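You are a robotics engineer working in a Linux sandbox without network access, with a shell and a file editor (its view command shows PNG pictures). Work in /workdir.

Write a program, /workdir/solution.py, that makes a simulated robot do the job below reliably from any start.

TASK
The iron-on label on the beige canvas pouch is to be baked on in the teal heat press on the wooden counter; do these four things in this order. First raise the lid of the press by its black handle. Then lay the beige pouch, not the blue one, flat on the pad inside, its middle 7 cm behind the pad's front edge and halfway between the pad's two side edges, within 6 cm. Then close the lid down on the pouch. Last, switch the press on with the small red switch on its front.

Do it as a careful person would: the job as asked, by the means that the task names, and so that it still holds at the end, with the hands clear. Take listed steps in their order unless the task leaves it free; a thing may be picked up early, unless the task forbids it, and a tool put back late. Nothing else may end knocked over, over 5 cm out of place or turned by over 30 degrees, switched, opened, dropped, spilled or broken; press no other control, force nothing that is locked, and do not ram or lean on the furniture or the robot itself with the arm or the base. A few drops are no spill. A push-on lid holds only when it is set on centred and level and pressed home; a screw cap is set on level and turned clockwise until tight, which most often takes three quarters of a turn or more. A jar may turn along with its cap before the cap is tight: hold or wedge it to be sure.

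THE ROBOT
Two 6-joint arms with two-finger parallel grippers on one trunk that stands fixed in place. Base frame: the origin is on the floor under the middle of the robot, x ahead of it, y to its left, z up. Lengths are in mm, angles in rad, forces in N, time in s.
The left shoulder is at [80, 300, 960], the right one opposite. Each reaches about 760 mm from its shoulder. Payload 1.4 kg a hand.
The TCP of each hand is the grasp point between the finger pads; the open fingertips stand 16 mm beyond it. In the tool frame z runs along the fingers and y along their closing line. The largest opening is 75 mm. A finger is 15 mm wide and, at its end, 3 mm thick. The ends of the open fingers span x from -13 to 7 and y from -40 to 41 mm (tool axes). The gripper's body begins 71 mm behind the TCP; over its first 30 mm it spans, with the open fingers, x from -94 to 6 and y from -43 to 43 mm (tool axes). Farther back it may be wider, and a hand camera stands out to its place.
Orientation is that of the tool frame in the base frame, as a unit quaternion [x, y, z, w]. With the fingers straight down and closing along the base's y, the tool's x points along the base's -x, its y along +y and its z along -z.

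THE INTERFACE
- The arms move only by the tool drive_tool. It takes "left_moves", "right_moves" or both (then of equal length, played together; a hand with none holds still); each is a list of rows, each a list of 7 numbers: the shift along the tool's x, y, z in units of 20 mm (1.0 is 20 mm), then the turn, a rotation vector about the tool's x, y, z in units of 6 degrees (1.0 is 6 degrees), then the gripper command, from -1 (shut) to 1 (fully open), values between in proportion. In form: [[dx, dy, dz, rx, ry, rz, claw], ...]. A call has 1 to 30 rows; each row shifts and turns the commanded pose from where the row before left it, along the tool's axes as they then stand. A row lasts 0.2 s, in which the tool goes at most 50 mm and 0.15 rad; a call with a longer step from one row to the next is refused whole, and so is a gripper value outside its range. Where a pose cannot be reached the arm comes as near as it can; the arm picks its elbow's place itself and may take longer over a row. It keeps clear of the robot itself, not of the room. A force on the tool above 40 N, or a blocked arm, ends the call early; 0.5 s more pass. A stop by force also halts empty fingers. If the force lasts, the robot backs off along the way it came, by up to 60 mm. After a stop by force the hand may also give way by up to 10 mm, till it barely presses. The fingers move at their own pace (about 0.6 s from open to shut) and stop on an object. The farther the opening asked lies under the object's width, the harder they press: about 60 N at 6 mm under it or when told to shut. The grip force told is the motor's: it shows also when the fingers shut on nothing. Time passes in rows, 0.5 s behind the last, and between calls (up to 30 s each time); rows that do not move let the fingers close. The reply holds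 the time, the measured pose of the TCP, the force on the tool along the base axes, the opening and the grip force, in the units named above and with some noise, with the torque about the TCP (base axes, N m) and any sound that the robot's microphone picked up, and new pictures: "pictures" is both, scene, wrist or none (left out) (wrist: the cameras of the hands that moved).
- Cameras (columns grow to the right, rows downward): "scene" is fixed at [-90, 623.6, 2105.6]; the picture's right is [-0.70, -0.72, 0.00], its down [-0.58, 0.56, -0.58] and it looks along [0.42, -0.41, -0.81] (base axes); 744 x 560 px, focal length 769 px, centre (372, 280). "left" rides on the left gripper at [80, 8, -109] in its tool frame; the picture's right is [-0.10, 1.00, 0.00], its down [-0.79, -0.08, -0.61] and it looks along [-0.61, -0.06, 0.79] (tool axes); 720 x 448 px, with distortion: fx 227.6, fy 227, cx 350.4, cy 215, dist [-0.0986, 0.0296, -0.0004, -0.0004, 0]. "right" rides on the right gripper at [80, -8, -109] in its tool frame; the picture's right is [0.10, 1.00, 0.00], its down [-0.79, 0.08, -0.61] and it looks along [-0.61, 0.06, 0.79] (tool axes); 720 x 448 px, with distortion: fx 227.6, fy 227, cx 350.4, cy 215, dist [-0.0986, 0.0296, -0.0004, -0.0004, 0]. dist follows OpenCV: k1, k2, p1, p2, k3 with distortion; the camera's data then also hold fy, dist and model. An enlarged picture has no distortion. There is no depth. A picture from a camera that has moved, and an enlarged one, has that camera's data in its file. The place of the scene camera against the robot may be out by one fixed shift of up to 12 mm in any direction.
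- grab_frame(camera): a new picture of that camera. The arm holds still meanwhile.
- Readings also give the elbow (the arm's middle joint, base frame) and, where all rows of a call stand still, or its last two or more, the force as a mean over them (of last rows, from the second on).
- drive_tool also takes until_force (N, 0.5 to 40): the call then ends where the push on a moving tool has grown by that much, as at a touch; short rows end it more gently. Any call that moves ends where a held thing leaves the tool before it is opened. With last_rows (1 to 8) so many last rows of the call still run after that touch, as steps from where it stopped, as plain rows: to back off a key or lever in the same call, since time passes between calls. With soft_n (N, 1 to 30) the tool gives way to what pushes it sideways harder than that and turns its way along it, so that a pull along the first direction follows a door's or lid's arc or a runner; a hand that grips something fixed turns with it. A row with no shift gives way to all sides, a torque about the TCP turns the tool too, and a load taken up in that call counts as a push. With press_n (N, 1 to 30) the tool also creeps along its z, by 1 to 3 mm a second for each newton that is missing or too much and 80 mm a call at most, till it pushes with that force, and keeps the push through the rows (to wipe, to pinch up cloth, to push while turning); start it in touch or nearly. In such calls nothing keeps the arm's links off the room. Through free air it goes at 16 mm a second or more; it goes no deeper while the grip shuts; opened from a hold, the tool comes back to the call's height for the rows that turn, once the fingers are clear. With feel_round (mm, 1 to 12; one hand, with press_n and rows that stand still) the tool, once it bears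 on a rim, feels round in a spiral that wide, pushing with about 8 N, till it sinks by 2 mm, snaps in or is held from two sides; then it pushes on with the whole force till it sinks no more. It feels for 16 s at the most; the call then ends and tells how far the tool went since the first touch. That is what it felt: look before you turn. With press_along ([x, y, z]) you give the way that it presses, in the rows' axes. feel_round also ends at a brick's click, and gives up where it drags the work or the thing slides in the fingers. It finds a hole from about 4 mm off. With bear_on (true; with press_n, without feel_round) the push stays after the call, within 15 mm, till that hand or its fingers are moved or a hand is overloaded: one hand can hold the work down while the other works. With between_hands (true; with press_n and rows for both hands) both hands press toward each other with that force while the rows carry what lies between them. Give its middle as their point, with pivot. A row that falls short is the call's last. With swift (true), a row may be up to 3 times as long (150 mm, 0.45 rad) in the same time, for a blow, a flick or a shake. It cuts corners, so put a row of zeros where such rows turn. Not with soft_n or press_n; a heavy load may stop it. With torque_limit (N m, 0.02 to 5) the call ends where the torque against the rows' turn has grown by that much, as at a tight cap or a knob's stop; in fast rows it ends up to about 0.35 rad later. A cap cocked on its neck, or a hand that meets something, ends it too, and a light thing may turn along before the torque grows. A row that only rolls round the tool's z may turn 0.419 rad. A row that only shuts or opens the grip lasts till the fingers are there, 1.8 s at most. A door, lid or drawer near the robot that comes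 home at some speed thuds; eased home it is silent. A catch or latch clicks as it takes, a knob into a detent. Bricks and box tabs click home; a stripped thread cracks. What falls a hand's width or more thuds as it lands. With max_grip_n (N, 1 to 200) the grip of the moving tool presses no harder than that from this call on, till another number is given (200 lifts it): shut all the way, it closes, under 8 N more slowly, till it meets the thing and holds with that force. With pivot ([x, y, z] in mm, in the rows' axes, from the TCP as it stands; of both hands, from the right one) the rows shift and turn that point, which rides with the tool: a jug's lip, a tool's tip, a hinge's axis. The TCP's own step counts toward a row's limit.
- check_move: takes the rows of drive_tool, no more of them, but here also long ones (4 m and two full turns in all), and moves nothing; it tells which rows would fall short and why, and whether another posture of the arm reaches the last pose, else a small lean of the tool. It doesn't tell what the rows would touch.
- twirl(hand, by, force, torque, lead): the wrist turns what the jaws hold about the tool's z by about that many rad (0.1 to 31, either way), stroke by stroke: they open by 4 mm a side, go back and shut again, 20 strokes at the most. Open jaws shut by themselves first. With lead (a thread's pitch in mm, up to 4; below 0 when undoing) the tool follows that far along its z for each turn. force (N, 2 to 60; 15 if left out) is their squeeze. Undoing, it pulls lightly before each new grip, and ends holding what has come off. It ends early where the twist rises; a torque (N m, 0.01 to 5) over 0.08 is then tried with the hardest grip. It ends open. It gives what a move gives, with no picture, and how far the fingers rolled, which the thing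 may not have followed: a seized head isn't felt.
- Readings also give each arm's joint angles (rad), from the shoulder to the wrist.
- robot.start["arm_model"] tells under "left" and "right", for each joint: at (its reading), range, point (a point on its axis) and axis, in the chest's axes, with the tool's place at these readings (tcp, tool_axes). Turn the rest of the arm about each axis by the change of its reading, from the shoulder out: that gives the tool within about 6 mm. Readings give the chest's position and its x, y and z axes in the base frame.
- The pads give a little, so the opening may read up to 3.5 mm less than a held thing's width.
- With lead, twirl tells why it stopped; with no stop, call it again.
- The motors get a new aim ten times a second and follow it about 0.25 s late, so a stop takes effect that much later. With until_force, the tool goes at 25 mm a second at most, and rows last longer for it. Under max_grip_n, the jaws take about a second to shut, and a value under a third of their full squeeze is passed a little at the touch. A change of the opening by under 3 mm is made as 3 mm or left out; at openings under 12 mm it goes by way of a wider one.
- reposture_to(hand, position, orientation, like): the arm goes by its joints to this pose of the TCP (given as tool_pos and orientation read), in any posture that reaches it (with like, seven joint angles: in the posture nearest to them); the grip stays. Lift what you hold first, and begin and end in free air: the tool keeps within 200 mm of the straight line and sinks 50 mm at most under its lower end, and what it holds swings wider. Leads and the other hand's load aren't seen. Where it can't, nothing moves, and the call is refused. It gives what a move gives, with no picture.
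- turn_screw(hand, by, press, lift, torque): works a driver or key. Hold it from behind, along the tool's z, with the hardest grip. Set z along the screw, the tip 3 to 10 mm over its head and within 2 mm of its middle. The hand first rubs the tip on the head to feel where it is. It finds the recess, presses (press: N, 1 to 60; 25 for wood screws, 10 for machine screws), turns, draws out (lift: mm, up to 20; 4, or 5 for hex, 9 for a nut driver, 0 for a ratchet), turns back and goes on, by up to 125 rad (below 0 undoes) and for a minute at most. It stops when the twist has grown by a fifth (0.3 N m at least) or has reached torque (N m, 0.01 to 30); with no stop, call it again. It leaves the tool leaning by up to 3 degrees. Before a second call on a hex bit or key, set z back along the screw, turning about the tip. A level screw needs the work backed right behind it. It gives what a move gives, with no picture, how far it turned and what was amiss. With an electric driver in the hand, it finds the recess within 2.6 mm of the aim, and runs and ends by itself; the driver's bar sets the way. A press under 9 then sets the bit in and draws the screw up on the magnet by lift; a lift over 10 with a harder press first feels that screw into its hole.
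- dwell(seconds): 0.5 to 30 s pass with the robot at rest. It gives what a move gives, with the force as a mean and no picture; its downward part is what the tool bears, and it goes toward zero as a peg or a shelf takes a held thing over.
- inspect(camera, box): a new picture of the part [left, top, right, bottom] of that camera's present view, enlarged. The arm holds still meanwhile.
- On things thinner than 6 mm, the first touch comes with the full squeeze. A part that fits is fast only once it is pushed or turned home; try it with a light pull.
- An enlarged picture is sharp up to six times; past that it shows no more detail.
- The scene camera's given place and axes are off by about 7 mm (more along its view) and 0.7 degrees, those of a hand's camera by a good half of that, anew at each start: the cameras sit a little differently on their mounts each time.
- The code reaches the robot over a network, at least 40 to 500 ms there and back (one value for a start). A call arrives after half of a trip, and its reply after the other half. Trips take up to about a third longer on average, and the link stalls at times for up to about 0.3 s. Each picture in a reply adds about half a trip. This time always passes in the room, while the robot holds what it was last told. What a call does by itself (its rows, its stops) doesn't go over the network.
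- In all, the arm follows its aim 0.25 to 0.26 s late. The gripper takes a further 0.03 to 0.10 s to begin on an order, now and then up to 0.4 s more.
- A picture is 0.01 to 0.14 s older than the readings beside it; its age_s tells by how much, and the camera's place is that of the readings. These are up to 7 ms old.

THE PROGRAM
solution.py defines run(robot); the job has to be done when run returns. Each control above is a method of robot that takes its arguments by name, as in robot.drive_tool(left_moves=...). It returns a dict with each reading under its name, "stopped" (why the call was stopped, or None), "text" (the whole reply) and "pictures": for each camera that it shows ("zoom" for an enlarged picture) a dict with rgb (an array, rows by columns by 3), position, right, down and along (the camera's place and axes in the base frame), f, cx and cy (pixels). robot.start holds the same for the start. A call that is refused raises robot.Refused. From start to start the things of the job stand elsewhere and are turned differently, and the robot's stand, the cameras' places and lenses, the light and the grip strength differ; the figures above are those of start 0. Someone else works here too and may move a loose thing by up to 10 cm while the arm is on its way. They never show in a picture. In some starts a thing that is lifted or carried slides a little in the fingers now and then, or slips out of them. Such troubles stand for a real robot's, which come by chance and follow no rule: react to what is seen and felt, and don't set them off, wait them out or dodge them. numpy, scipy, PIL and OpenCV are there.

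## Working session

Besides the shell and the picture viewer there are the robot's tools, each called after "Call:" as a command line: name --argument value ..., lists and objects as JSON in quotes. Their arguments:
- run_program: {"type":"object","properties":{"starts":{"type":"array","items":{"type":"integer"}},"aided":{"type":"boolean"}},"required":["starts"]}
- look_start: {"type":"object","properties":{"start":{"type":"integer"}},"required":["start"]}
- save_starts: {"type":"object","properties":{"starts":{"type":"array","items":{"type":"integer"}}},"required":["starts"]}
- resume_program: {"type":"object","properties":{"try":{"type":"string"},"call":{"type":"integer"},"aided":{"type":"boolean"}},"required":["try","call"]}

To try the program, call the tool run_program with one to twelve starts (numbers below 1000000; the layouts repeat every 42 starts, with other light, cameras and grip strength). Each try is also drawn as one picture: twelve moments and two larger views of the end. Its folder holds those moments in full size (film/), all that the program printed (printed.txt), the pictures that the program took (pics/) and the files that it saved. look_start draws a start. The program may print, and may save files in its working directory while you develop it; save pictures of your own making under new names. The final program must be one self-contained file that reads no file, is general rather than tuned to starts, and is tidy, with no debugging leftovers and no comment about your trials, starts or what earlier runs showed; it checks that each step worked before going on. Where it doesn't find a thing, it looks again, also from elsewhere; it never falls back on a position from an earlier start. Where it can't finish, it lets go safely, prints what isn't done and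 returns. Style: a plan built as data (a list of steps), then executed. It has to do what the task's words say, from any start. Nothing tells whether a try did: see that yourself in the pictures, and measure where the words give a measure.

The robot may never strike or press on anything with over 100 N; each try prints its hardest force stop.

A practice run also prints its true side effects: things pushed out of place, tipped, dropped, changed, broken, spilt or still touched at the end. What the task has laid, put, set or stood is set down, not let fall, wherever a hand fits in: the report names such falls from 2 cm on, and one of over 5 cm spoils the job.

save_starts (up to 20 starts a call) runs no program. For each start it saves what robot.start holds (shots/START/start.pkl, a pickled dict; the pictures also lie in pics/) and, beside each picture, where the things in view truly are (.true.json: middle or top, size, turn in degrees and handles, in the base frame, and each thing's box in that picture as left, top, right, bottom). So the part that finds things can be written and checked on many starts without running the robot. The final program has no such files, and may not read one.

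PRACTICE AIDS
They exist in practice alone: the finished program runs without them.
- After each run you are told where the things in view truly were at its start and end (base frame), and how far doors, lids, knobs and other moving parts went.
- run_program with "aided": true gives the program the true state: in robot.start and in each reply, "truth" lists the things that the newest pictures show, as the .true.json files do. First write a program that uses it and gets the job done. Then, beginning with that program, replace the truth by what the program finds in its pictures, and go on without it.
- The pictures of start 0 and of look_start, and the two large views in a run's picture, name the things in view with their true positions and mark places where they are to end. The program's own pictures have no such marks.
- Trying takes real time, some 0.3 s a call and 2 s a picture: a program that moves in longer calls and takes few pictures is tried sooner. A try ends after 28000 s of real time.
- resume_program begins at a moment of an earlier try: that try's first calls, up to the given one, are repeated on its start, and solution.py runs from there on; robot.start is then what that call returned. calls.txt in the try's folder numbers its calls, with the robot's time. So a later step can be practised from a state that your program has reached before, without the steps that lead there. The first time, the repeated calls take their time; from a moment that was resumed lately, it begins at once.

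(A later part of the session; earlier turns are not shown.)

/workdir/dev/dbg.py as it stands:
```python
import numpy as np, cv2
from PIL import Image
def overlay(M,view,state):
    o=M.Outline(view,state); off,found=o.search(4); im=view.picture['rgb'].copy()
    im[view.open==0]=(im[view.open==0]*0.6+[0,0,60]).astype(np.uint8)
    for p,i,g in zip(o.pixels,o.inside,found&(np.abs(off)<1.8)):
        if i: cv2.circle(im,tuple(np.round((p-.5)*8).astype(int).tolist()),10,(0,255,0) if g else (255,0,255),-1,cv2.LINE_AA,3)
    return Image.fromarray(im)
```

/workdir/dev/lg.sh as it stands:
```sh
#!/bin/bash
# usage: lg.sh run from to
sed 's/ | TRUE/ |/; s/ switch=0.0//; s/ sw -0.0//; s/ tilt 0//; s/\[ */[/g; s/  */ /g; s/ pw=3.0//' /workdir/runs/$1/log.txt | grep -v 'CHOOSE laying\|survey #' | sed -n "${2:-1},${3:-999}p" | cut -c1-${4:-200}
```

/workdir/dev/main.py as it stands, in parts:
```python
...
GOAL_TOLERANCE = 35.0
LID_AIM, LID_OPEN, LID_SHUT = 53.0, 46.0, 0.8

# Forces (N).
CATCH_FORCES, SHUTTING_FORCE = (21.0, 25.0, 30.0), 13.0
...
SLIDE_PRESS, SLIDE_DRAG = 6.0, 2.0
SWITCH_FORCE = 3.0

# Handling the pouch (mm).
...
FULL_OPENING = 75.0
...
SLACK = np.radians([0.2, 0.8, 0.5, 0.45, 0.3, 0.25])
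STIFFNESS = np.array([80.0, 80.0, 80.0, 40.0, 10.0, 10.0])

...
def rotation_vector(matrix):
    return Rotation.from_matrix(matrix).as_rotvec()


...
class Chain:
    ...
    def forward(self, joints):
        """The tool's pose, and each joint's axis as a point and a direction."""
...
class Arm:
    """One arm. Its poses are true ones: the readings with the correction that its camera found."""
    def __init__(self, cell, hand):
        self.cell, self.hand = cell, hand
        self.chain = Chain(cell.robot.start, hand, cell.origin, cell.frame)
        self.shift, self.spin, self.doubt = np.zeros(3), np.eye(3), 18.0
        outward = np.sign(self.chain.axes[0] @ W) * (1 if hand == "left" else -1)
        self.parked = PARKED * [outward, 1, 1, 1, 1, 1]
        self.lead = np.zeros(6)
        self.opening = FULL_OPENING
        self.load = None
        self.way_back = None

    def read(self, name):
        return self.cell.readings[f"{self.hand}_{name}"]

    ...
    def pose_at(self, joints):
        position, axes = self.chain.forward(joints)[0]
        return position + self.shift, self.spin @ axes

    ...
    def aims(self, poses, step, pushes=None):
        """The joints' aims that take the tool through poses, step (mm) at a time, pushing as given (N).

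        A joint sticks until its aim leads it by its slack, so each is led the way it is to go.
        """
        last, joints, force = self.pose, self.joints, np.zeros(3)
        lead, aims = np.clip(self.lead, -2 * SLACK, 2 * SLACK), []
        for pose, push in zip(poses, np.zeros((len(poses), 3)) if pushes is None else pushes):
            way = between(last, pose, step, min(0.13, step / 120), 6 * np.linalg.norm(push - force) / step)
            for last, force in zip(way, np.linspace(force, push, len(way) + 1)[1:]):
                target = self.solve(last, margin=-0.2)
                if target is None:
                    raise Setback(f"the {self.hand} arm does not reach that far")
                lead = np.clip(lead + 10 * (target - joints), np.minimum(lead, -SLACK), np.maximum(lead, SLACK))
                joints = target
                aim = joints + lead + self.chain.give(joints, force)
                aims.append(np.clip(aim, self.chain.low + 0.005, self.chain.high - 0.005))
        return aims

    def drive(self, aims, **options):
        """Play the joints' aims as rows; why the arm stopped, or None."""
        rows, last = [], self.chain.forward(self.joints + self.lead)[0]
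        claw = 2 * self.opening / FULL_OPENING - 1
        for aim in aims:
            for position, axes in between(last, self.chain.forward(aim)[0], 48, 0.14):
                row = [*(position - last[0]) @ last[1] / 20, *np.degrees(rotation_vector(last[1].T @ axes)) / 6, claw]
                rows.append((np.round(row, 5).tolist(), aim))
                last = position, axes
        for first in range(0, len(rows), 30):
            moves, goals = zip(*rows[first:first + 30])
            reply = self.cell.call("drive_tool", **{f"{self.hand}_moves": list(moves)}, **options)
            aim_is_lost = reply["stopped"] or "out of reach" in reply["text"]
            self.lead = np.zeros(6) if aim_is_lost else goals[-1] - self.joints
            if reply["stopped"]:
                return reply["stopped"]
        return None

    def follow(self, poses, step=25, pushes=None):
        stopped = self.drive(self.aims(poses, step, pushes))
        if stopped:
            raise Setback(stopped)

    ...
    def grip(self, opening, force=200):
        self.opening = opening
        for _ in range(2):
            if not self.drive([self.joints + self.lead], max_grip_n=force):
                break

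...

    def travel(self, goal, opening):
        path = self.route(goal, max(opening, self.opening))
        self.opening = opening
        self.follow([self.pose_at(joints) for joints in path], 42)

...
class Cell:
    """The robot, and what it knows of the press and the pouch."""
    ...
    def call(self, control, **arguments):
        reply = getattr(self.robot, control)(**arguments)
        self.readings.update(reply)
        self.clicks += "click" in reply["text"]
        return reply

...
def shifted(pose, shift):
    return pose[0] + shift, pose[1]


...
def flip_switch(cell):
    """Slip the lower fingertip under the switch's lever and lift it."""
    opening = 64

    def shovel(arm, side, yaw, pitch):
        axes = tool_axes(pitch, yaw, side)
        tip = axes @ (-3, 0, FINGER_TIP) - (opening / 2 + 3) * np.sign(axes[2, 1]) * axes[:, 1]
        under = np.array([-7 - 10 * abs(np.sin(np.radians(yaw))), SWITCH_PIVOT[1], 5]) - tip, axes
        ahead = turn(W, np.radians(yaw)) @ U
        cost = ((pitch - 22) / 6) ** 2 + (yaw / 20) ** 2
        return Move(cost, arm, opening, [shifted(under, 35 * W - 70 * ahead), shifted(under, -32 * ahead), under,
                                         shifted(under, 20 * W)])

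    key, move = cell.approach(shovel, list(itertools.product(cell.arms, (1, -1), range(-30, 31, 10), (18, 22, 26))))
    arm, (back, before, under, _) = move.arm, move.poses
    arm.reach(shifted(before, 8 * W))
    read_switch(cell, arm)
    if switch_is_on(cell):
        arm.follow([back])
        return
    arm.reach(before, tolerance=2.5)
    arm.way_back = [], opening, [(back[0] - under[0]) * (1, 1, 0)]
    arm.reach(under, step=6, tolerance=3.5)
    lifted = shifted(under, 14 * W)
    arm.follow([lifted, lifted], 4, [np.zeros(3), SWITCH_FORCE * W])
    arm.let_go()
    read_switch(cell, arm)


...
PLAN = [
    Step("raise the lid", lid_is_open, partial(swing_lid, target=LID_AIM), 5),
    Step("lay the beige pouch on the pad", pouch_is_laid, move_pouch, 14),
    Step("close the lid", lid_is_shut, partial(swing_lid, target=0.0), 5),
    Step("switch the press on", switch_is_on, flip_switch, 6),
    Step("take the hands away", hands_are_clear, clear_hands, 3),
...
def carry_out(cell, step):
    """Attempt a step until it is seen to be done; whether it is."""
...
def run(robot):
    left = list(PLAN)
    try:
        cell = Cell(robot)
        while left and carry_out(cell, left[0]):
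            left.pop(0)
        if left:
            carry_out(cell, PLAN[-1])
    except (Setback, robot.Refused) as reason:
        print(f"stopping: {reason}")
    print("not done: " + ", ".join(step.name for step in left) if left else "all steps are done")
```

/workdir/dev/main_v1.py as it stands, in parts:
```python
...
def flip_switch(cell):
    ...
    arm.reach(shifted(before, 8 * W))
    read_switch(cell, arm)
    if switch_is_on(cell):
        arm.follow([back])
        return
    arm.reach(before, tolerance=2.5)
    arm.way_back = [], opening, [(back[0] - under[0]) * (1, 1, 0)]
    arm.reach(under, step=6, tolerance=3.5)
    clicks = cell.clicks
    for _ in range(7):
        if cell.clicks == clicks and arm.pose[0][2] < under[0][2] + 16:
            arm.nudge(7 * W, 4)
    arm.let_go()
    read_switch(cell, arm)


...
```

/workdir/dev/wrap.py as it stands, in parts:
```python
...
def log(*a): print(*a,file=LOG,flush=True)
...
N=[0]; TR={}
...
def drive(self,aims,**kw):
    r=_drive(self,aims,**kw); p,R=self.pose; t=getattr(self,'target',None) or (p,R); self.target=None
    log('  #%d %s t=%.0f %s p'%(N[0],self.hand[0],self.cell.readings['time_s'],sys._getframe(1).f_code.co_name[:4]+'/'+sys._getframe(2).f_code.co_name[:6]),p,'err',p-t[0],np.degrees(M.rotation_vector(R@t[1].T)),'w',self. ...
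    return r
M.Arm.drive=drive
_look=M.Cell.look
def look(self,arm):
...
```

```bash
cd /workdir; dev/lg.sh 018_start10 160 208 230 | sed 's/ pouch \[.*//' | cut -c1-200
python - <<'E'
import re
s=open('dev/main.py').read()
s=s.replace('''        self.lead = np.zeros(6)
        self.opening = FULL_OPENING
''','''        self.aim, self.aim_is_exact = self.joints, False
        self.opening = FULL_OPENING
''')
s=s.replace("lead, aims = np.clip(self.lead, -2 * SLACK, 2 * SLACK), []","lead, aims = np.clip(self.aim - joints, -2 * SLACK, 2 * SLACK), []")
s=s.replace("rows, last = [], self.chain.forward(self.joints + self.lead)[0]","rows, last = [], self.chain.forward(self.aim)[0]")
s=s.replace('''            aim_is_lost = reply["stopped"] or "out of reach" in reply["text"]
            self.lead = np.zeros(6) if aim_is_lost else goals[-1] - self.joints
            if reply["stopped"]:
''','''            self.aim = goals[-1]
            if reply["stopped"] or "out of reach" in reply["text"]:
                self.aim, self.aim_is_exact = self.joints, False
            if reply["stopped"]:
''')
s=s.replace("if not self.drive([self.joints + self.lead], max_grip_n=force):","if not self.drive([self.aim], max_grip_n=force):")
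s=s.replace('''    def follow(self, poses, step=25, pushes=None):
''','''    def settle(self):
        """Rows count from the commanded pose, which a stop leaves in doubt: set it to where the tool is."""
        if not self.aim_is_exact:
            self.aim = self.joints
            reply = self.cell.call("reposture_to", hand=self.hand, position=self.read("tool_pos"),
                                   orientation=self.read("orientation"), like=self.read("joint angles"))
            self.aim_is_exact = not reply["stopped"]

    def follow(self, poses, step=25, pushes=None):
''')
s=s.replace('''    def travel(self, goal, opening):
        path''','''    def travel(self, goal, opening):
        self.settle()
        path''')
open('dev/main.py','w').write(s)
w=open('dev/wrap.py').read()
w=w.replace("np.degrees(self.lead)","np.degrees(self.aim-self.joints)")
w=w.replace("_look=M.Cell.look","""_settle=M.Arm.settle
def settle(self):
    if self.aim_is_exact: return
    p0=self.pose; j0=self.joints; f=self.pose_at(j0); t0=self.cell.readings['time_s']
    _settle(self); p,R=self.pose
    log('  SETTLE #%d'%N[0],self.hand,'dt %.1f'%(self.cell.readings['time_s']-t0),'moved',p-p0[0],np.degrees(M.rotation_vector(R@p0[1].T)),'dj',np.degrees(self.joints-j0),'fk-read',f[0]-p0[0],np.degrees(M.rotation_vector(f[1]@p0[1].T)))
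M.Arm.settle=settle
_look=M.Cell.look""")
open('dev/wrap.py','w').write(w)
E
cp dev/wrap.py solution.py; grep -n "\.lead" dev/main.py dev/fake.py
```

```text
 #162 l t=367 foll/travel p [-289.9 388.8 215.7] err [-2.8 -0.1 -14.3] [-1.6 -3.5 0.7] w 56.1 F [-1. 3. -1.] lead [3.1 0.5 -4.6 3.3 4.3 -1.9] m 0.87 | lid 0.2
 #164 r t=376 foll/travel p [-82.5 -120.9 74.5] err [-6.5 2.1 -4. ] [-0.5 0.4 0.9] w 64.0 F [-2. -5. 1.] lead [-0.5 1.1 -1.6 -0. 0.4 -0. ] m 0.74 | lid 0.2
LOOK #166 right d [0.1 -5.3 -1. 0.4 -1.4 0.4] tot [-10.9 2. -1.7] [-2.5 -1.2 -0.2] good 100/167 label 0/0 lid=-0.2 | lid 0.2
CHOOSE shovel 1.75 (right -1 0 26) base 0.44 margin 0.74 cpu 0.1
 #167 r t=380 foll/reach p [-42.2 -122.8 47.9] err [-4.2 0.2 -3.6] [-0.6 0.3 0.8] w 64.0 F [-3. -5. 0.] lead [-0.7 1.4 -2.5 1.3 -0. 0.5] m 0.80 | lid 0.2
 #168 r t=382 foll/reach p [-42.3 -123.2 43.7] err [-4.3 -0.2 -7.8] [-1. 0.5 0.4] w 64.0 F [-3. -5. 1.] lead [-0.8 1. -2.1 1.5 0.3 0.9] m 0.79 | lid 0.2
 #169 r t=384 foll/reach p [-41.9 -123.3 50.3] err [-3.9 -0.3 -1.2] [-0.5 0.3 0.5] w 64.0 F [-0. 0. -2.] lead [-0.7 -0.4 -2.1 1.2 0.2 0.9] m 0.79 | lid 0.2
 #170 r t=385 foll/reach p [-42.2 -123.6 49.4] err [-4.2 -0.6 -2.1] [-0.7 0.2 0.4] w 64.0 F [-3. -4. 1.] lead [-0.8 1.1 -2.1 1.3 0.1 0.9] m 0.79 | lid 0.2
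LOOK #172 right d [-2.3 2.4 4.2 0.2 2.1 0.3] tot [-13.2 4.4 2.5] [-2.4 0.9 0.2] good 121/174 label 0/0 lid=0.0 | lid 0.2
 #173 r t=388 foll/reach p [-43.2 -124.3 40. ] err [-5.2 -1.3 -3.5] [-0.8 0.4 0.6] w 64.0 F [0. 1. 3.] lead [-0.7 1.6 -1. 0.1 0.4 0.3] m 0.77 | lid 0.2
 #174 r t=390 foll/reach p [-41.9 -123.1 39.9] err [-3.9 -0.1 -3.6] [-0.8 0.2 0.4] w 64.0 F [-4. -5. 1.] lead [-0.7 1.6 -1.8 0.9 0.1 0.7] m 0.76 | lid 0.2
 #175 r t=392 foll/reach p [-41.6 -122.7 39.8] err [-3.6 0.3 -3.7] [-0.8 0.2 0.3] w 63.8 F [-5. -4. 3.] lead [-0.7 1.4 -1.6 1. -0.6 0.8] m 0.76 | lid 0.2
 #176 r t=393 foll/reach p [-40.8 -121.5 40.6] err [-2.8 1.5 -2.9] [-0.4 0.1 0.6] w 63.8 F [-0. 0. 0.] lead [-0.7 0.4 -1.7 1.1 -0.5 1. ] m 0.77 | lid 0.2
 #177 r t=395 foll/reach p [-10.8 -121. 40.9] err [-4.8 2. -2.6] [-0.5 0.1 0.9] w 64.0 F [-4. -4. 0.] lead [-0.8 1.2 -2.3 1.8 -0.4 0.4] m 0.81 | lid 0.2
 #178 r t=397 foll/reach p [-10.7 -121.1 40.5] err [-4.7 1.9 -3. ] [-0.2 -0. 0.6] w 63.8 F [-4. -2. 1.] lead [-0.8 1.4 -2.3 2. 0.3 0.8] m 0.81 | lid 0.2
 #179 r t=398 foll/reach p [-10.5 -121.2 40.3] err [-4.5 1.8 -3.2] [-0.3 -0.1 0.6] w 63.8 F [-3. -4. 1.] lead [-0.9 1.5 -2.1 2. -0. 0.9] m 0.80 | lid 0.2
 #180 r t=400 foll/reach p [-10.3 -120.9 40.2] err [-4.3 2.1 -3.3] [-0.2 -0.2 0.5] w 63.8 F [-5. -4. 1.] lead [-0.9 1.3 -2.2 2.1 -0.3 0.9] m 0.81 | lid 0.2
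 #181 r t=403 foll/flip_s p [-11.5 -122.7 58.2] err [-5.5 0.3 0.7] [-1. 0.5 0.4] w 64.0 F [-1. -1. -4.] lead [-0.8 -1.4 -2.4 -0.5 0.8 -0. ] m 0.80 | lid 0.3 sw 14.4
 #181 r t=403 let_/flip_s p [-11.5 -122.7 58.2] err [0. 0. 0.] [0. 0. 0.] w 64.0 F [-1. -1. -4.] lead [-0.8 -1.4 -2.4 -0.5 0.8 -0. ] m 0.80 | lid 0.3 sw 14.4
 #182 r t=404 grip/let_go p [-11.4 -122.7 58.5] err [0. 0. 0.] [0. 0. 0.] w 64.0 F [-1. -1. -3.] lead [-0.8 -1.4 -2.4 -0.5 0.8 -0. ] m 0.80 | lid 0.3 sw 15.3
 #183 ['heard: click']
 #183 r t=406 let_/flip_s p [-88.4 -123.9 55.9] err [-7. -1.1 -2.6] [-0.9 0.1 0.8] w 64.0 F [2. 1. -3.] lead [-0.4 -0.7 -1.5 1.4 0.4 0.9] m 0.71 | lid 0.3 sw 0.0
LOOK #185 right d [2.7 -1.9 -1.8 -0.6 -0.8 -0.9] tot [-10.5 2.5 0.7] [-3. 0.1 -0.7] good 120/181 label 0/0 lid=0.2 | lid 0.3 sw 0.0
CHOOSE shovel 2.03 (right -1 0 22) base 0.00 margin 0.69 cpu 0.1
 #186 r t=410 foll/travel p [-78.8 -120. 82.1] err [-0.1 3. 3.6] [0.8 -0.8 0.7] w 64.0 F [2. 3. -2.] lead [-0.6 -0.5 -1.4 1.3 0.6 0.4] m 0.69 | lid 0.3 sw 0.0
LOOK #188 right d [-1.1 0.3 1. 0.4 0.6 0.6] tot [-11.5 2.7 1.7] [-2.5 0.7 -0.1] good 114/172 label 0/0 lid=0.2 | lid 0.3 sw 0.0
CHOOSE shovel 2.02 (right -1 10 26) base 0.69 margin 0.83 cpu 0.1
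 #189 r t=414 foll/reach p [-44.4 -129.9 44. ] err [-5.6 -1.5 -7.4] [-1. 0.2 0.9] w 64.0 F [-1. 0. 2.] lead [-0.7 0.9 -1.6 1.2 -0.1 0.7] m 0.84 | lid 0.3 sw 0.0
 #190 r t=416 foll/reach p [-42.5 -127.9 47. ] err [-3.7 0.5 -4.4] [-0.5 0.2 0.6] w 64.0 F [-4. -4. -0.] lead [-0.7 0.8 -2. 1.6 0.5 0.9] m 0.85 | lid 0.3 sw 0.0
 #191 r t=417 foll/reach p [-43. -128.7 46.8] err [-4.2 -0.3 -4.6] [-0.7 0.3 0.5] w 64.0 F [-0. -0. -1.] lead [-0.7 -0.2 -2. 1.3 0.5 0.9] m 0.85 | lid 0.3 sw 0.0
 #192 r t=419 foll/reach p [-42.7 -128.5 47.1] err [-3.9 -0.1 -4.3] [-0.5 0.2 0.3] w 64.0 F [-2. 0. -0.] lead [-0.7 -0.2 -2. 1.5 0. 0.7] m 0.85 | lid 0.3 sw 0.0
LOOK #194 right d [-2.7 1.6 -0.2 0. 0.4 0.1] tot [-14.2 4.3 1.4] [-2.5 1.1 0. ] good 123/199 label 0/0 lid=0.2 | lid 0.3 sw 0.0
 #195 r t=422 foll/reach p [-40.6 -123.7 47.6] err [-1.8 4.6 4.1] [0.4 -0.7 1. ] w 64.0 F [-3. -2. 2.] lead [-0.8 1.2 -1.5 0.9 0.2 0.4] m 0.83 | lid 0.3 sw 0.0
 #196 r t=424 foll/reach p [-41.6 -125.4 40.1] err [-2.8 2.9 -3.4] [-0.2 0.1 0.7] w 63.8 F [-3. -3. 3.] lead [-0.8 0.9 -1.5 1.6 0.5 0.9] m 0.84 | lid 0.3 sw 0.0
 #197 r t=425 foll/reach p [-41.3 -125.7 41.5] err [-2.5 2.6 -2. ] [-0.3 0.1 0.7] w 64.0 F [2. 2. -3.] lead [-0.7 -0.9 -1.5 1.4 0.7 0.9] m 0.84 | lid 0.3 sw 0.0
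 #198 r t=427 foll/reach p [-41. -126.4 44.6] err [-2.2 1.9 1.1] [-0.1 -0.3 0.5] w 64.0 F [-0. 0. -2.] lead [-0.7 -0.7 -1.5 1.4 0.6 0.9] m 0.84 | lid 0.3 sw 0.0
 #199 r t=429 foll/reach p [-11.5 -122.2 40.8] err [-4.3 0.6 -2.7] [-0.4 -0.2 0.8] w 64.0 F [-4. -4. 1.] lead [-0.7 1. -2.6 2.5 -0.1 0.4] m 0.81 | lid 0.3 sw 0.0
 #200 r t=431 foll/reach p [-10.7 -122.4 40.4] err [-3.5 0.4 -3.1] [-0.3 0. 0.5] w 63.8 F [-4. -3. 0.] lead [-0.7 1.1 -2. 1.8 0.3 0.7] m 0.82 | lid 0.3 sw 0.0
 #201 r t=432 foll/reach p [-10.5 -122.1 40.6] err [-3.3 0.7 -2.9] [-0.2 -0.1 0.5] w 64.0 F [-3. -2. 2.] lead [-0.7 0.9 -2. 1.9 0.3 0.8] m 0.82 | lid 0.3 sw 0.0
 #202 r t=434 foll/reach p [-10.5 -122.1 40.7] err [-3.3 0.7 -2.8] [-0.2 -0.1 0.4] w 64.0 F [-2. -2. -2.] lead [-0.7 1. -2. 1.9 0.3 0.7] m 0.82 | lid 0.3 sw 0.0
 #203 r t=437 foll/flip_s p [-11.7 -123.5 57.7] err [-4.5 -0.7 0.2] [-1. 0.6 0.3] w 64.0 F [-1. -1. -4.] lead [-0.7 -1.3 -2.4 -0.8 1.1 -0.2] m 0.82 | lid 0.3 sw 13.6
 #203 r t=437 let_/flip_s p [-11.7 -123.5 57.7] err [0. 0. 0.] [0. 0. 0.] w 64.0 F [-1. -1. -4.] lead [-0.7 -1.3 -2.4 -0.8 1.1 -0.2] m 0.82 | lid 0.3 sw 13.6
 #204 r t=438 grip/let_go p [-11.1 -123.6 58.2] err [0. 0. 0.] [0. 0. 0.] w 64.0 F [0. 1. -2.] lead [-0.7 -1.3 -2.4 -0.8 1.1 0.2] m 0.81 | lid 0.3 sw 17.5
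 #205 ['heard: click']
 #205 r t=440 let_/flip_s p [-84.4 -135.5 58.4] err [-4.4 0.2 0.2] [-0.2 -0.5 0.6] w 64.0 F [3. 4. -2.] lead [-0.3 -0.8 -0.9 0.6 0.5 1. ] m 0.86 | lid 0.2 sw 40.0
LOOK #207 right d [2.3 -2.1 -0.8 0.1 -0.3 -0.1] tot [-11.8 2.2 0.6] [-2.5 0.8 -0.1] good 126/189 label 0/0 lid=0.1 | lid 0.2 sw 40.0
===== take the hands away
 #209 r t=450 foll/travel p [-297.6 -684.9 238.9] err [3.4 0.4 1.9] [-0.4 -0.3 0.9] w 64.0 F [3. -0. 3.] lead [-0.6 -1. 0.6 1.2 0.3 0.8] m 0.94 | lid 0.2 sw 40.0
!!! all steps are done
```

Call:
run_program --starts '[4]' --aided true

```text
start 4: the program ran to its end; ended at 236 s after 121 calls; force stops 0; side effects: none; picture: runs/019_start4/film.png
truly, at the start (base frame, mm): heat press lid middle [706.0, 200.0, 957.0], turned to -0.0 degrees (shut 0.0, open 55.0); canvas pouch middle [638.0, -95.0, 853.0], turned 81.0 degrees; heat press power switch middle [539.0, 80.0, 874.0], turned to -0.0 degrees (shut 0.0, open 40.0); heat press heat dial middle [540.0, 150.0, 882.0], turned to 0.0 degrees (shut 0.0, open 180.0); tumble dryer start button middle [504.0, 465.0, 760.0], slid to -0.0 (shut 0.0, open 2.0); creased cotton square middle [680.0, -460.0, 865.0], its own corners [[552.0, -335.0, 867.0], [551.0, -583.0, 864.0], [809.0, -582.0, 865.0], [810.0, -335.0, 864.0]], 99% lying open; wool pressing mat middle [680.0, -460.0, 856.0], turned -90.0 degrees; tumble dryer power button middle [504.0, 570.0, 760.0], slid to -0.0 (shut 0.0, open 2.0); mug middle [650.0, 520.0, 897.0], turned -90.0 degrees
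truly, at the end (base frame, mm): heat press lid middle [706.0, 200.0, 958.0], turned to 0.3 degrees (shut 0.0, open 55.0); canvas pouch middle [654.0, 198.0, 928.0], turned 106.0 degrees; heat press power switch middle [539.0, 80.0, 882.0], turned to 40.0 degrees (shut 0.0, open 40.0)
truly, parts that move: heat press lid turns from 0 (shut) to 55 (open) degrees: -0 at the start, -0 to 50.9 on the way, 0.3 at the end; heat press power switch turns from 0 (shut) to 40 (open) degrees: -0 at the start, -0 to 40 on the way, 40 at the end; heat press heat dial turns from 0 (shut) to 180 (open) degrees: 0 at the start, 0 to 0 on the way, 0 at the end; tumble dryer start button slides from 0 (shut) to 2 (open) mm: -0 at the start, -0 to -0 on the way, -0 at the end; tumble dryer power button slides from 0 (shut) to 2 (open) mm: -0 at the start, -0 to -0 on the way, -0 at the end; pressing bench top left drawer slides from 0 (shut) to 353 (open) mm: 0 at the start, 0 to 0 on the way, 0 at the end; kettle switch turns from 0 (shut) to 14 (open) degrees: 0 at the start, 0 to 0 on the way, 0 at the end
all steps are done
```

```bash
cd /workdir; dev/lg.sh 019_start4 1 999 230 | sed 's/ pouch \[.*//; s/| lid [-0-9.]*//' | grep 'SETTLE\|stopped\|travel\|=====\|heard\|#[0-9]* \[' | cut -c1-170;  dev/lg.sh 019_start4 1 999 230 | sed 's/ pouch \[.*//' | tail -22 | cut -c1-190
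```

```text
===== raise the lid
 SETTLE #4 right dt 4.8 moved [0.1 0.2 0. ] [0. 0. 0.] dj [0. 0. 0. 0. 0. 0.] fk-read [-0.1 -0.2 -0.1] [0.1 0. -0. ]
 #5 r t=9 foll/travel p [-291.5 -728.1 239.3] err [-0.6 2.4 2. ] [-0.3 -0.6 0.5] w 74.9 F [2. 1. 4.] lead [-0.1 -0.1 0.2 -0.4 0.3 0.2] m 0.92 
 SETTLE #6 left dt 1.0 moved [0. 0. 0.] [0. 0. 0.] dj [0. 0. 0. 0. 0. 0.] fk-read [-0.1 -0. -0.2] [0.1 0. 0.1]
 #7 l t=16 foll/travel p [-116.2 0.1 186.6] err [-1.5 0.1 2.6] [-0.1 -0.5 0.1] w 56.0 F [2. -1. 0.] lead [0.1 -0.2 0.3 -0.4 0.2 0.3] m 0.31 
 #16 ['stopped in row 16 (left hand): the arm was blocked; the commanded pose is now the measured one']
===== lay the beige pouch on the pad
 SETTLE #24 left dt 4.1 moved [0.4 -0.1 -0.9] [0.1 0.1 0. ] dj [0. 0.1 0. 0.1 0. 0. ] fk-read [-0.1 -0.3 0.4] [0. -0.1 -0. ]
 #25 l t=58 foll/travel p [-316.7 339.7 264. ] err [-1.2 -1.1 2.2] [0.1 -0.3 -0. ] w 55.7 F [3. 0. 1.] lead [-0.1 -0.3 0.6 0.2 -0.1 -0.2] m 0.93 
 #26 r t=63 foll/travel p [19. -294.2 150.7] err [-2.7 3.6 -2.3] [0.4 0.4 0.5] w 0.0 F [-10. -8. -5.] lead [-0.1 1.1 -1.2 0.8 0.8 -0.4] m 0.52 
 #43 r t=96 foll/travel p [-145.9 -284.6 133.6] err [-3.6 1.3 -2.9] [-0.3 0.7 0.2] w 40.0 F [-0. 1. 2.] lead [-0.4 1.1 0.5 -3.7 0.6 -2.5] m 0.22 
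 #76 r t=147 foll/travel p [-306.7 -728.3 241.4] err [-0.2 3.1 0.7] [-0.1 -0.2 0.4] w 33.9 F [-0. -2. 1.] lead [-0.5 -0.1 0.2 0.2 -0.1 0.1] m 0.92 
 #77 l t=152 foll/travel p [-22.9 6.8 210.5] err [-3.3 -0.3 -4.6] [0.3 0.8 -0.1] w 0.0 F [-6. 4. -4.] lead [-0. 0.8 -1.1 0. 0.2 -0.5] m 0.78 
===== close the lid
 #88 l t=174 foll/travel p [78.1 20.4 429.7] err [2.2 -0.5 -5. ] [-0.2 0.7 0.1] w 56.3 F [-4. 0. -0.] lead [-0.3 0.5 -0.6 -0.7 -0.6 0.2] m 0.38 
 #98 ['heard: click']
===== switch the press on
 #105 l t=211 foll/travel p [-77. -116.5 75.2] err [-1. 0.5 -3.3] [0.2 0.4 -0.3] w 64.3 F [-2. 2. -1.] lead [-0.2 0.6 0.2 -0.5 0.6 -0.2] m 0.81 
 #114 ['heard: click']
===== take the hands away
 #120 l t=236 foll/travel p [-305.1 339.1 238.8] err [1.7 0.3 -3.3] [-0.3 0.5 -0.1] w 64.3 F [-2. 0. 0.] lead [-0.4 0.2 -0.7 -0.4 -0.9 -0.2] m 0.94  sw 40.0
 #101 l t=202 grip/let_go p [-23.1 1.7 157.2] err [0. 0. 0.] [0. 0. 0.] w 56.3 F [1. 0. 2.] lead [-0. 0.7 0.4 0.5 0. 0.3] m 0.34 | lid 0.2
 #102 l t=204 let_/swing_ p [-96.4 22.1 156.8] err [-0.8 1. -0.4] [0.1 0.3 -0.2] w 56.3 F [3. -0. -2.] lead [0.4 -0.4 0.3 -0.9 0.6 -0. ] m 0.26 | lid 0.2
LOOK #104 left d [-0.2 -4. -2.6 -0.6 -0.5 1.3] tot [-29.4 5.9 5.7] [-4.8 -0.6 0.1] good 116/174 label 0/0 lid=-0.0 | lid 0.2
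===== switch the press on
CHOOSE shovel 2.90 (left 1 0 26) base 0.44 margin 0.77 cpu 0.1
 #105 l t=211 foll/travel p [-77. -116.5 75.2] err [-1. 0.5 -3.3] [0.2 0.4 -0.3] w 64.3 F [-2. 2. -1.] lead [-0.2 0.6 0.2 -0.5 0.6 -0.2] m 0.81 | lid 0.2
LOOK #107 left d [0.1 -2.8 -3.3 -0.4 -1.6 1.4] tot [-29.3 3.2 2.5] [-5.1 -2.2 1.4] good 151/172 label 0/0 lid=-0.1 | lid 0.2
CHOOSE shovel 1.75 (left 1 0 26) base 0.44 margin 0.76 cpu 0.1
 #108 l t=214 foll/reach p [-38.3 -116.3 49.2] err [-0.2 0.7 -2.3] [0. 0.1 0.2] w 64.3 F [-2. 0. 0.] lead [-0.3 0.6 -0.6 -0.3 -0.4 -0.4] m 0.80 | lid 0.2
LOOK #110 left d [-0.5 0.3 3.3 0.4 1.3 0.6] tot [-29.7 3.4 5.7] [-4.6 -0.9 2.1] good 138/157 label 0/0 lid=0.1 | lid 0.2
 #111 l t=216 foll/reach p [-40. -115.3 39.4] err [-2. 1.7 -4.1] [0.3 0.3 -0.2] w 64.3 F [-1. 2. 2.] lead [-0.2 0.6 -0.1 -0. -0.2 -0.2] m 0.77 | lid 0.2
 #112 l t=218 foll/reach p [-39. -118.2 42.3] err [-0.9 -1.2 -1.2] [0.2 0.5 -0. ] w 64.3 F [1. -0. -2.] lead [0. -0.8 -0. -0.7 0.3 -0.1] m 0.78 | lid 0.2
 #113 l t=220 foll/reach p [-6.2 -116. 41.3] err [-0.2 1. -2.2] [0.2 0.6 0. ] w 64.3 F [-5. 2. 1.] lead [-0.1 0.6 -0.3 -0.3 -0.2 -0.5] m 0.75 | lid 0.2
 #114 ['heard: click']
 #114 l t=222 foll/flip_s p [-6.4 -116.6 59.7] err [-0.4 0.4 2.2] [0.8 0.5 -0.1] w 64.6 F [2. -2. -5.] lead [0. -1.7 -0.7 -1.7 1.3 -0.9] m 0.74 | lid 0.3 sw 40.0
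 #114 l t=222 let_/flip_s p [-6.4 -116.6 59.7] err [0. 0. 0.] [0. 0. 0.] w 64.6 F [2. -2. -5.] lead [0. -1.7 -0.7 -1.7 1.3 -0.9] m 0.74 | lid 0.3 sw 40.0
 #115 l t=223 grip/let_go p [-6.4 -116.6 59.6] err [0. 0. 0.] [0. 0. 0.] w 64.6 F [2. -2. -4.] lead [0. -1.7 -0.7 -1.7 1.3 -0.9] m 0.74 | lid 0.3 sw 40.0
 #116 l t=225 let_/flip_s p [-75.6 -116.8 67. ] err [0.8 -0.2 7.4] [-0.8 -1. 0.3] w 64.3 F [2. -3. -1.] lead [0.2 -0.8 0.3 -0.3 0.4 0.2] m 0.82 | lid 0.3 sw 40.0
LOOK #118 left d [1.3 2. -1.1 -0.1 -0.1 -0.1] tot [-28.4 5.4 4.7] [-4.8 -1. 1.9] good 129/170 label 0/0 lid=0.1 | lid 0.3 sw 40.0
===== take the hands away
 #120 l t=236 foll/travel p [-305.1 339.1 238.8] err [1.7 0.3 -3.3] [-0.3 0.5 -0.1] w 64.3 F [-2. 0. 0.] lead [-0.4 0.2 -0.7 -0.4 -0.9 -0.2] m 0.94 | lid 0.3 sw 40.0
!!! all steps are done
```

```bash
cd /workdir; python - <<'E'
s=open('dev/main.py').read()
s=s.replace('''    lifted = shifted(under, 14 * W)
    arm.follow([lifted, lifted], 4, [np.zeros(3), SWITCH_FORCE * W])
''','''    clicks = cell.clicks
    for lift in SWITCH_LIFTS:
        if cell.clicks == clicks:
            arm.follow([shifted(under, lift * W)], 4, [SWITCH_FORCE * W])
''')
s=s.replace("shifted(under, 20 * W)])","shifted(under, 24 * W)])")
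s=s.replace('''SWITCH_FORCE = 3.0
''','''SWITCH_FORCE = 3.0
''')
s=s.replace('''LID_AIM, LID_OPEN, LID_SHUT = 53.0, 46.0, 0.8
''','''LID_AIM, LID_OPEN, LID_SHUT = 53.0, 46.0, 0.8
SWITCH_LIFTS = (15.0, 20.0, 25.0)
''')
s=s.replace('''        if left:
            carry_out(cell, PLAN[-1])
''','''        if left and carry_out(cell, left[-1]):
            left.pop()
''')
s=s.replace("np.clip(self.aim - joints, -2 * SLACK, 2 * SLACK), []","np.clip(self.aim - joints, -MOST_LEAD, MOST_LEAD), []")
s=s.replace('''STIFFNESS = np''','''MOST_LEAD = SLACK + np.radians(0.6)
STIFFNESS = np''')
open('dev/main.py','w').write(s)
E
cat > dev/sm.sh <<'E'
#!/bin/bash
# short summary of the logs of one run_program call: sm.sh 017
for d in /workdir/runs/$1_*; do echo "--- $(basename $d): $(grep -o 't=[0-9]*' $d/log.txt | tail -1) $(grep -c 'CHOOSE stroke' $d/log.txt | awk '{print $1/2}') slides, blocked $(grep -c 'was blocked' $d/log.txt), $(grep -o 'pouch \[.*' $d/log.txt | tail -1) $(grep -o 'TRUE lid.* sw [-0-9.]*' $d/log.txt | tail -1)"; grep -h '^!!!\|stopped\|out of reach\|FAILED\|Error\|thud' $d/log.txt | grep -v 'was blocked\|all steps are done' | cut -c1-170; done
E
```

```text
(no output)
```

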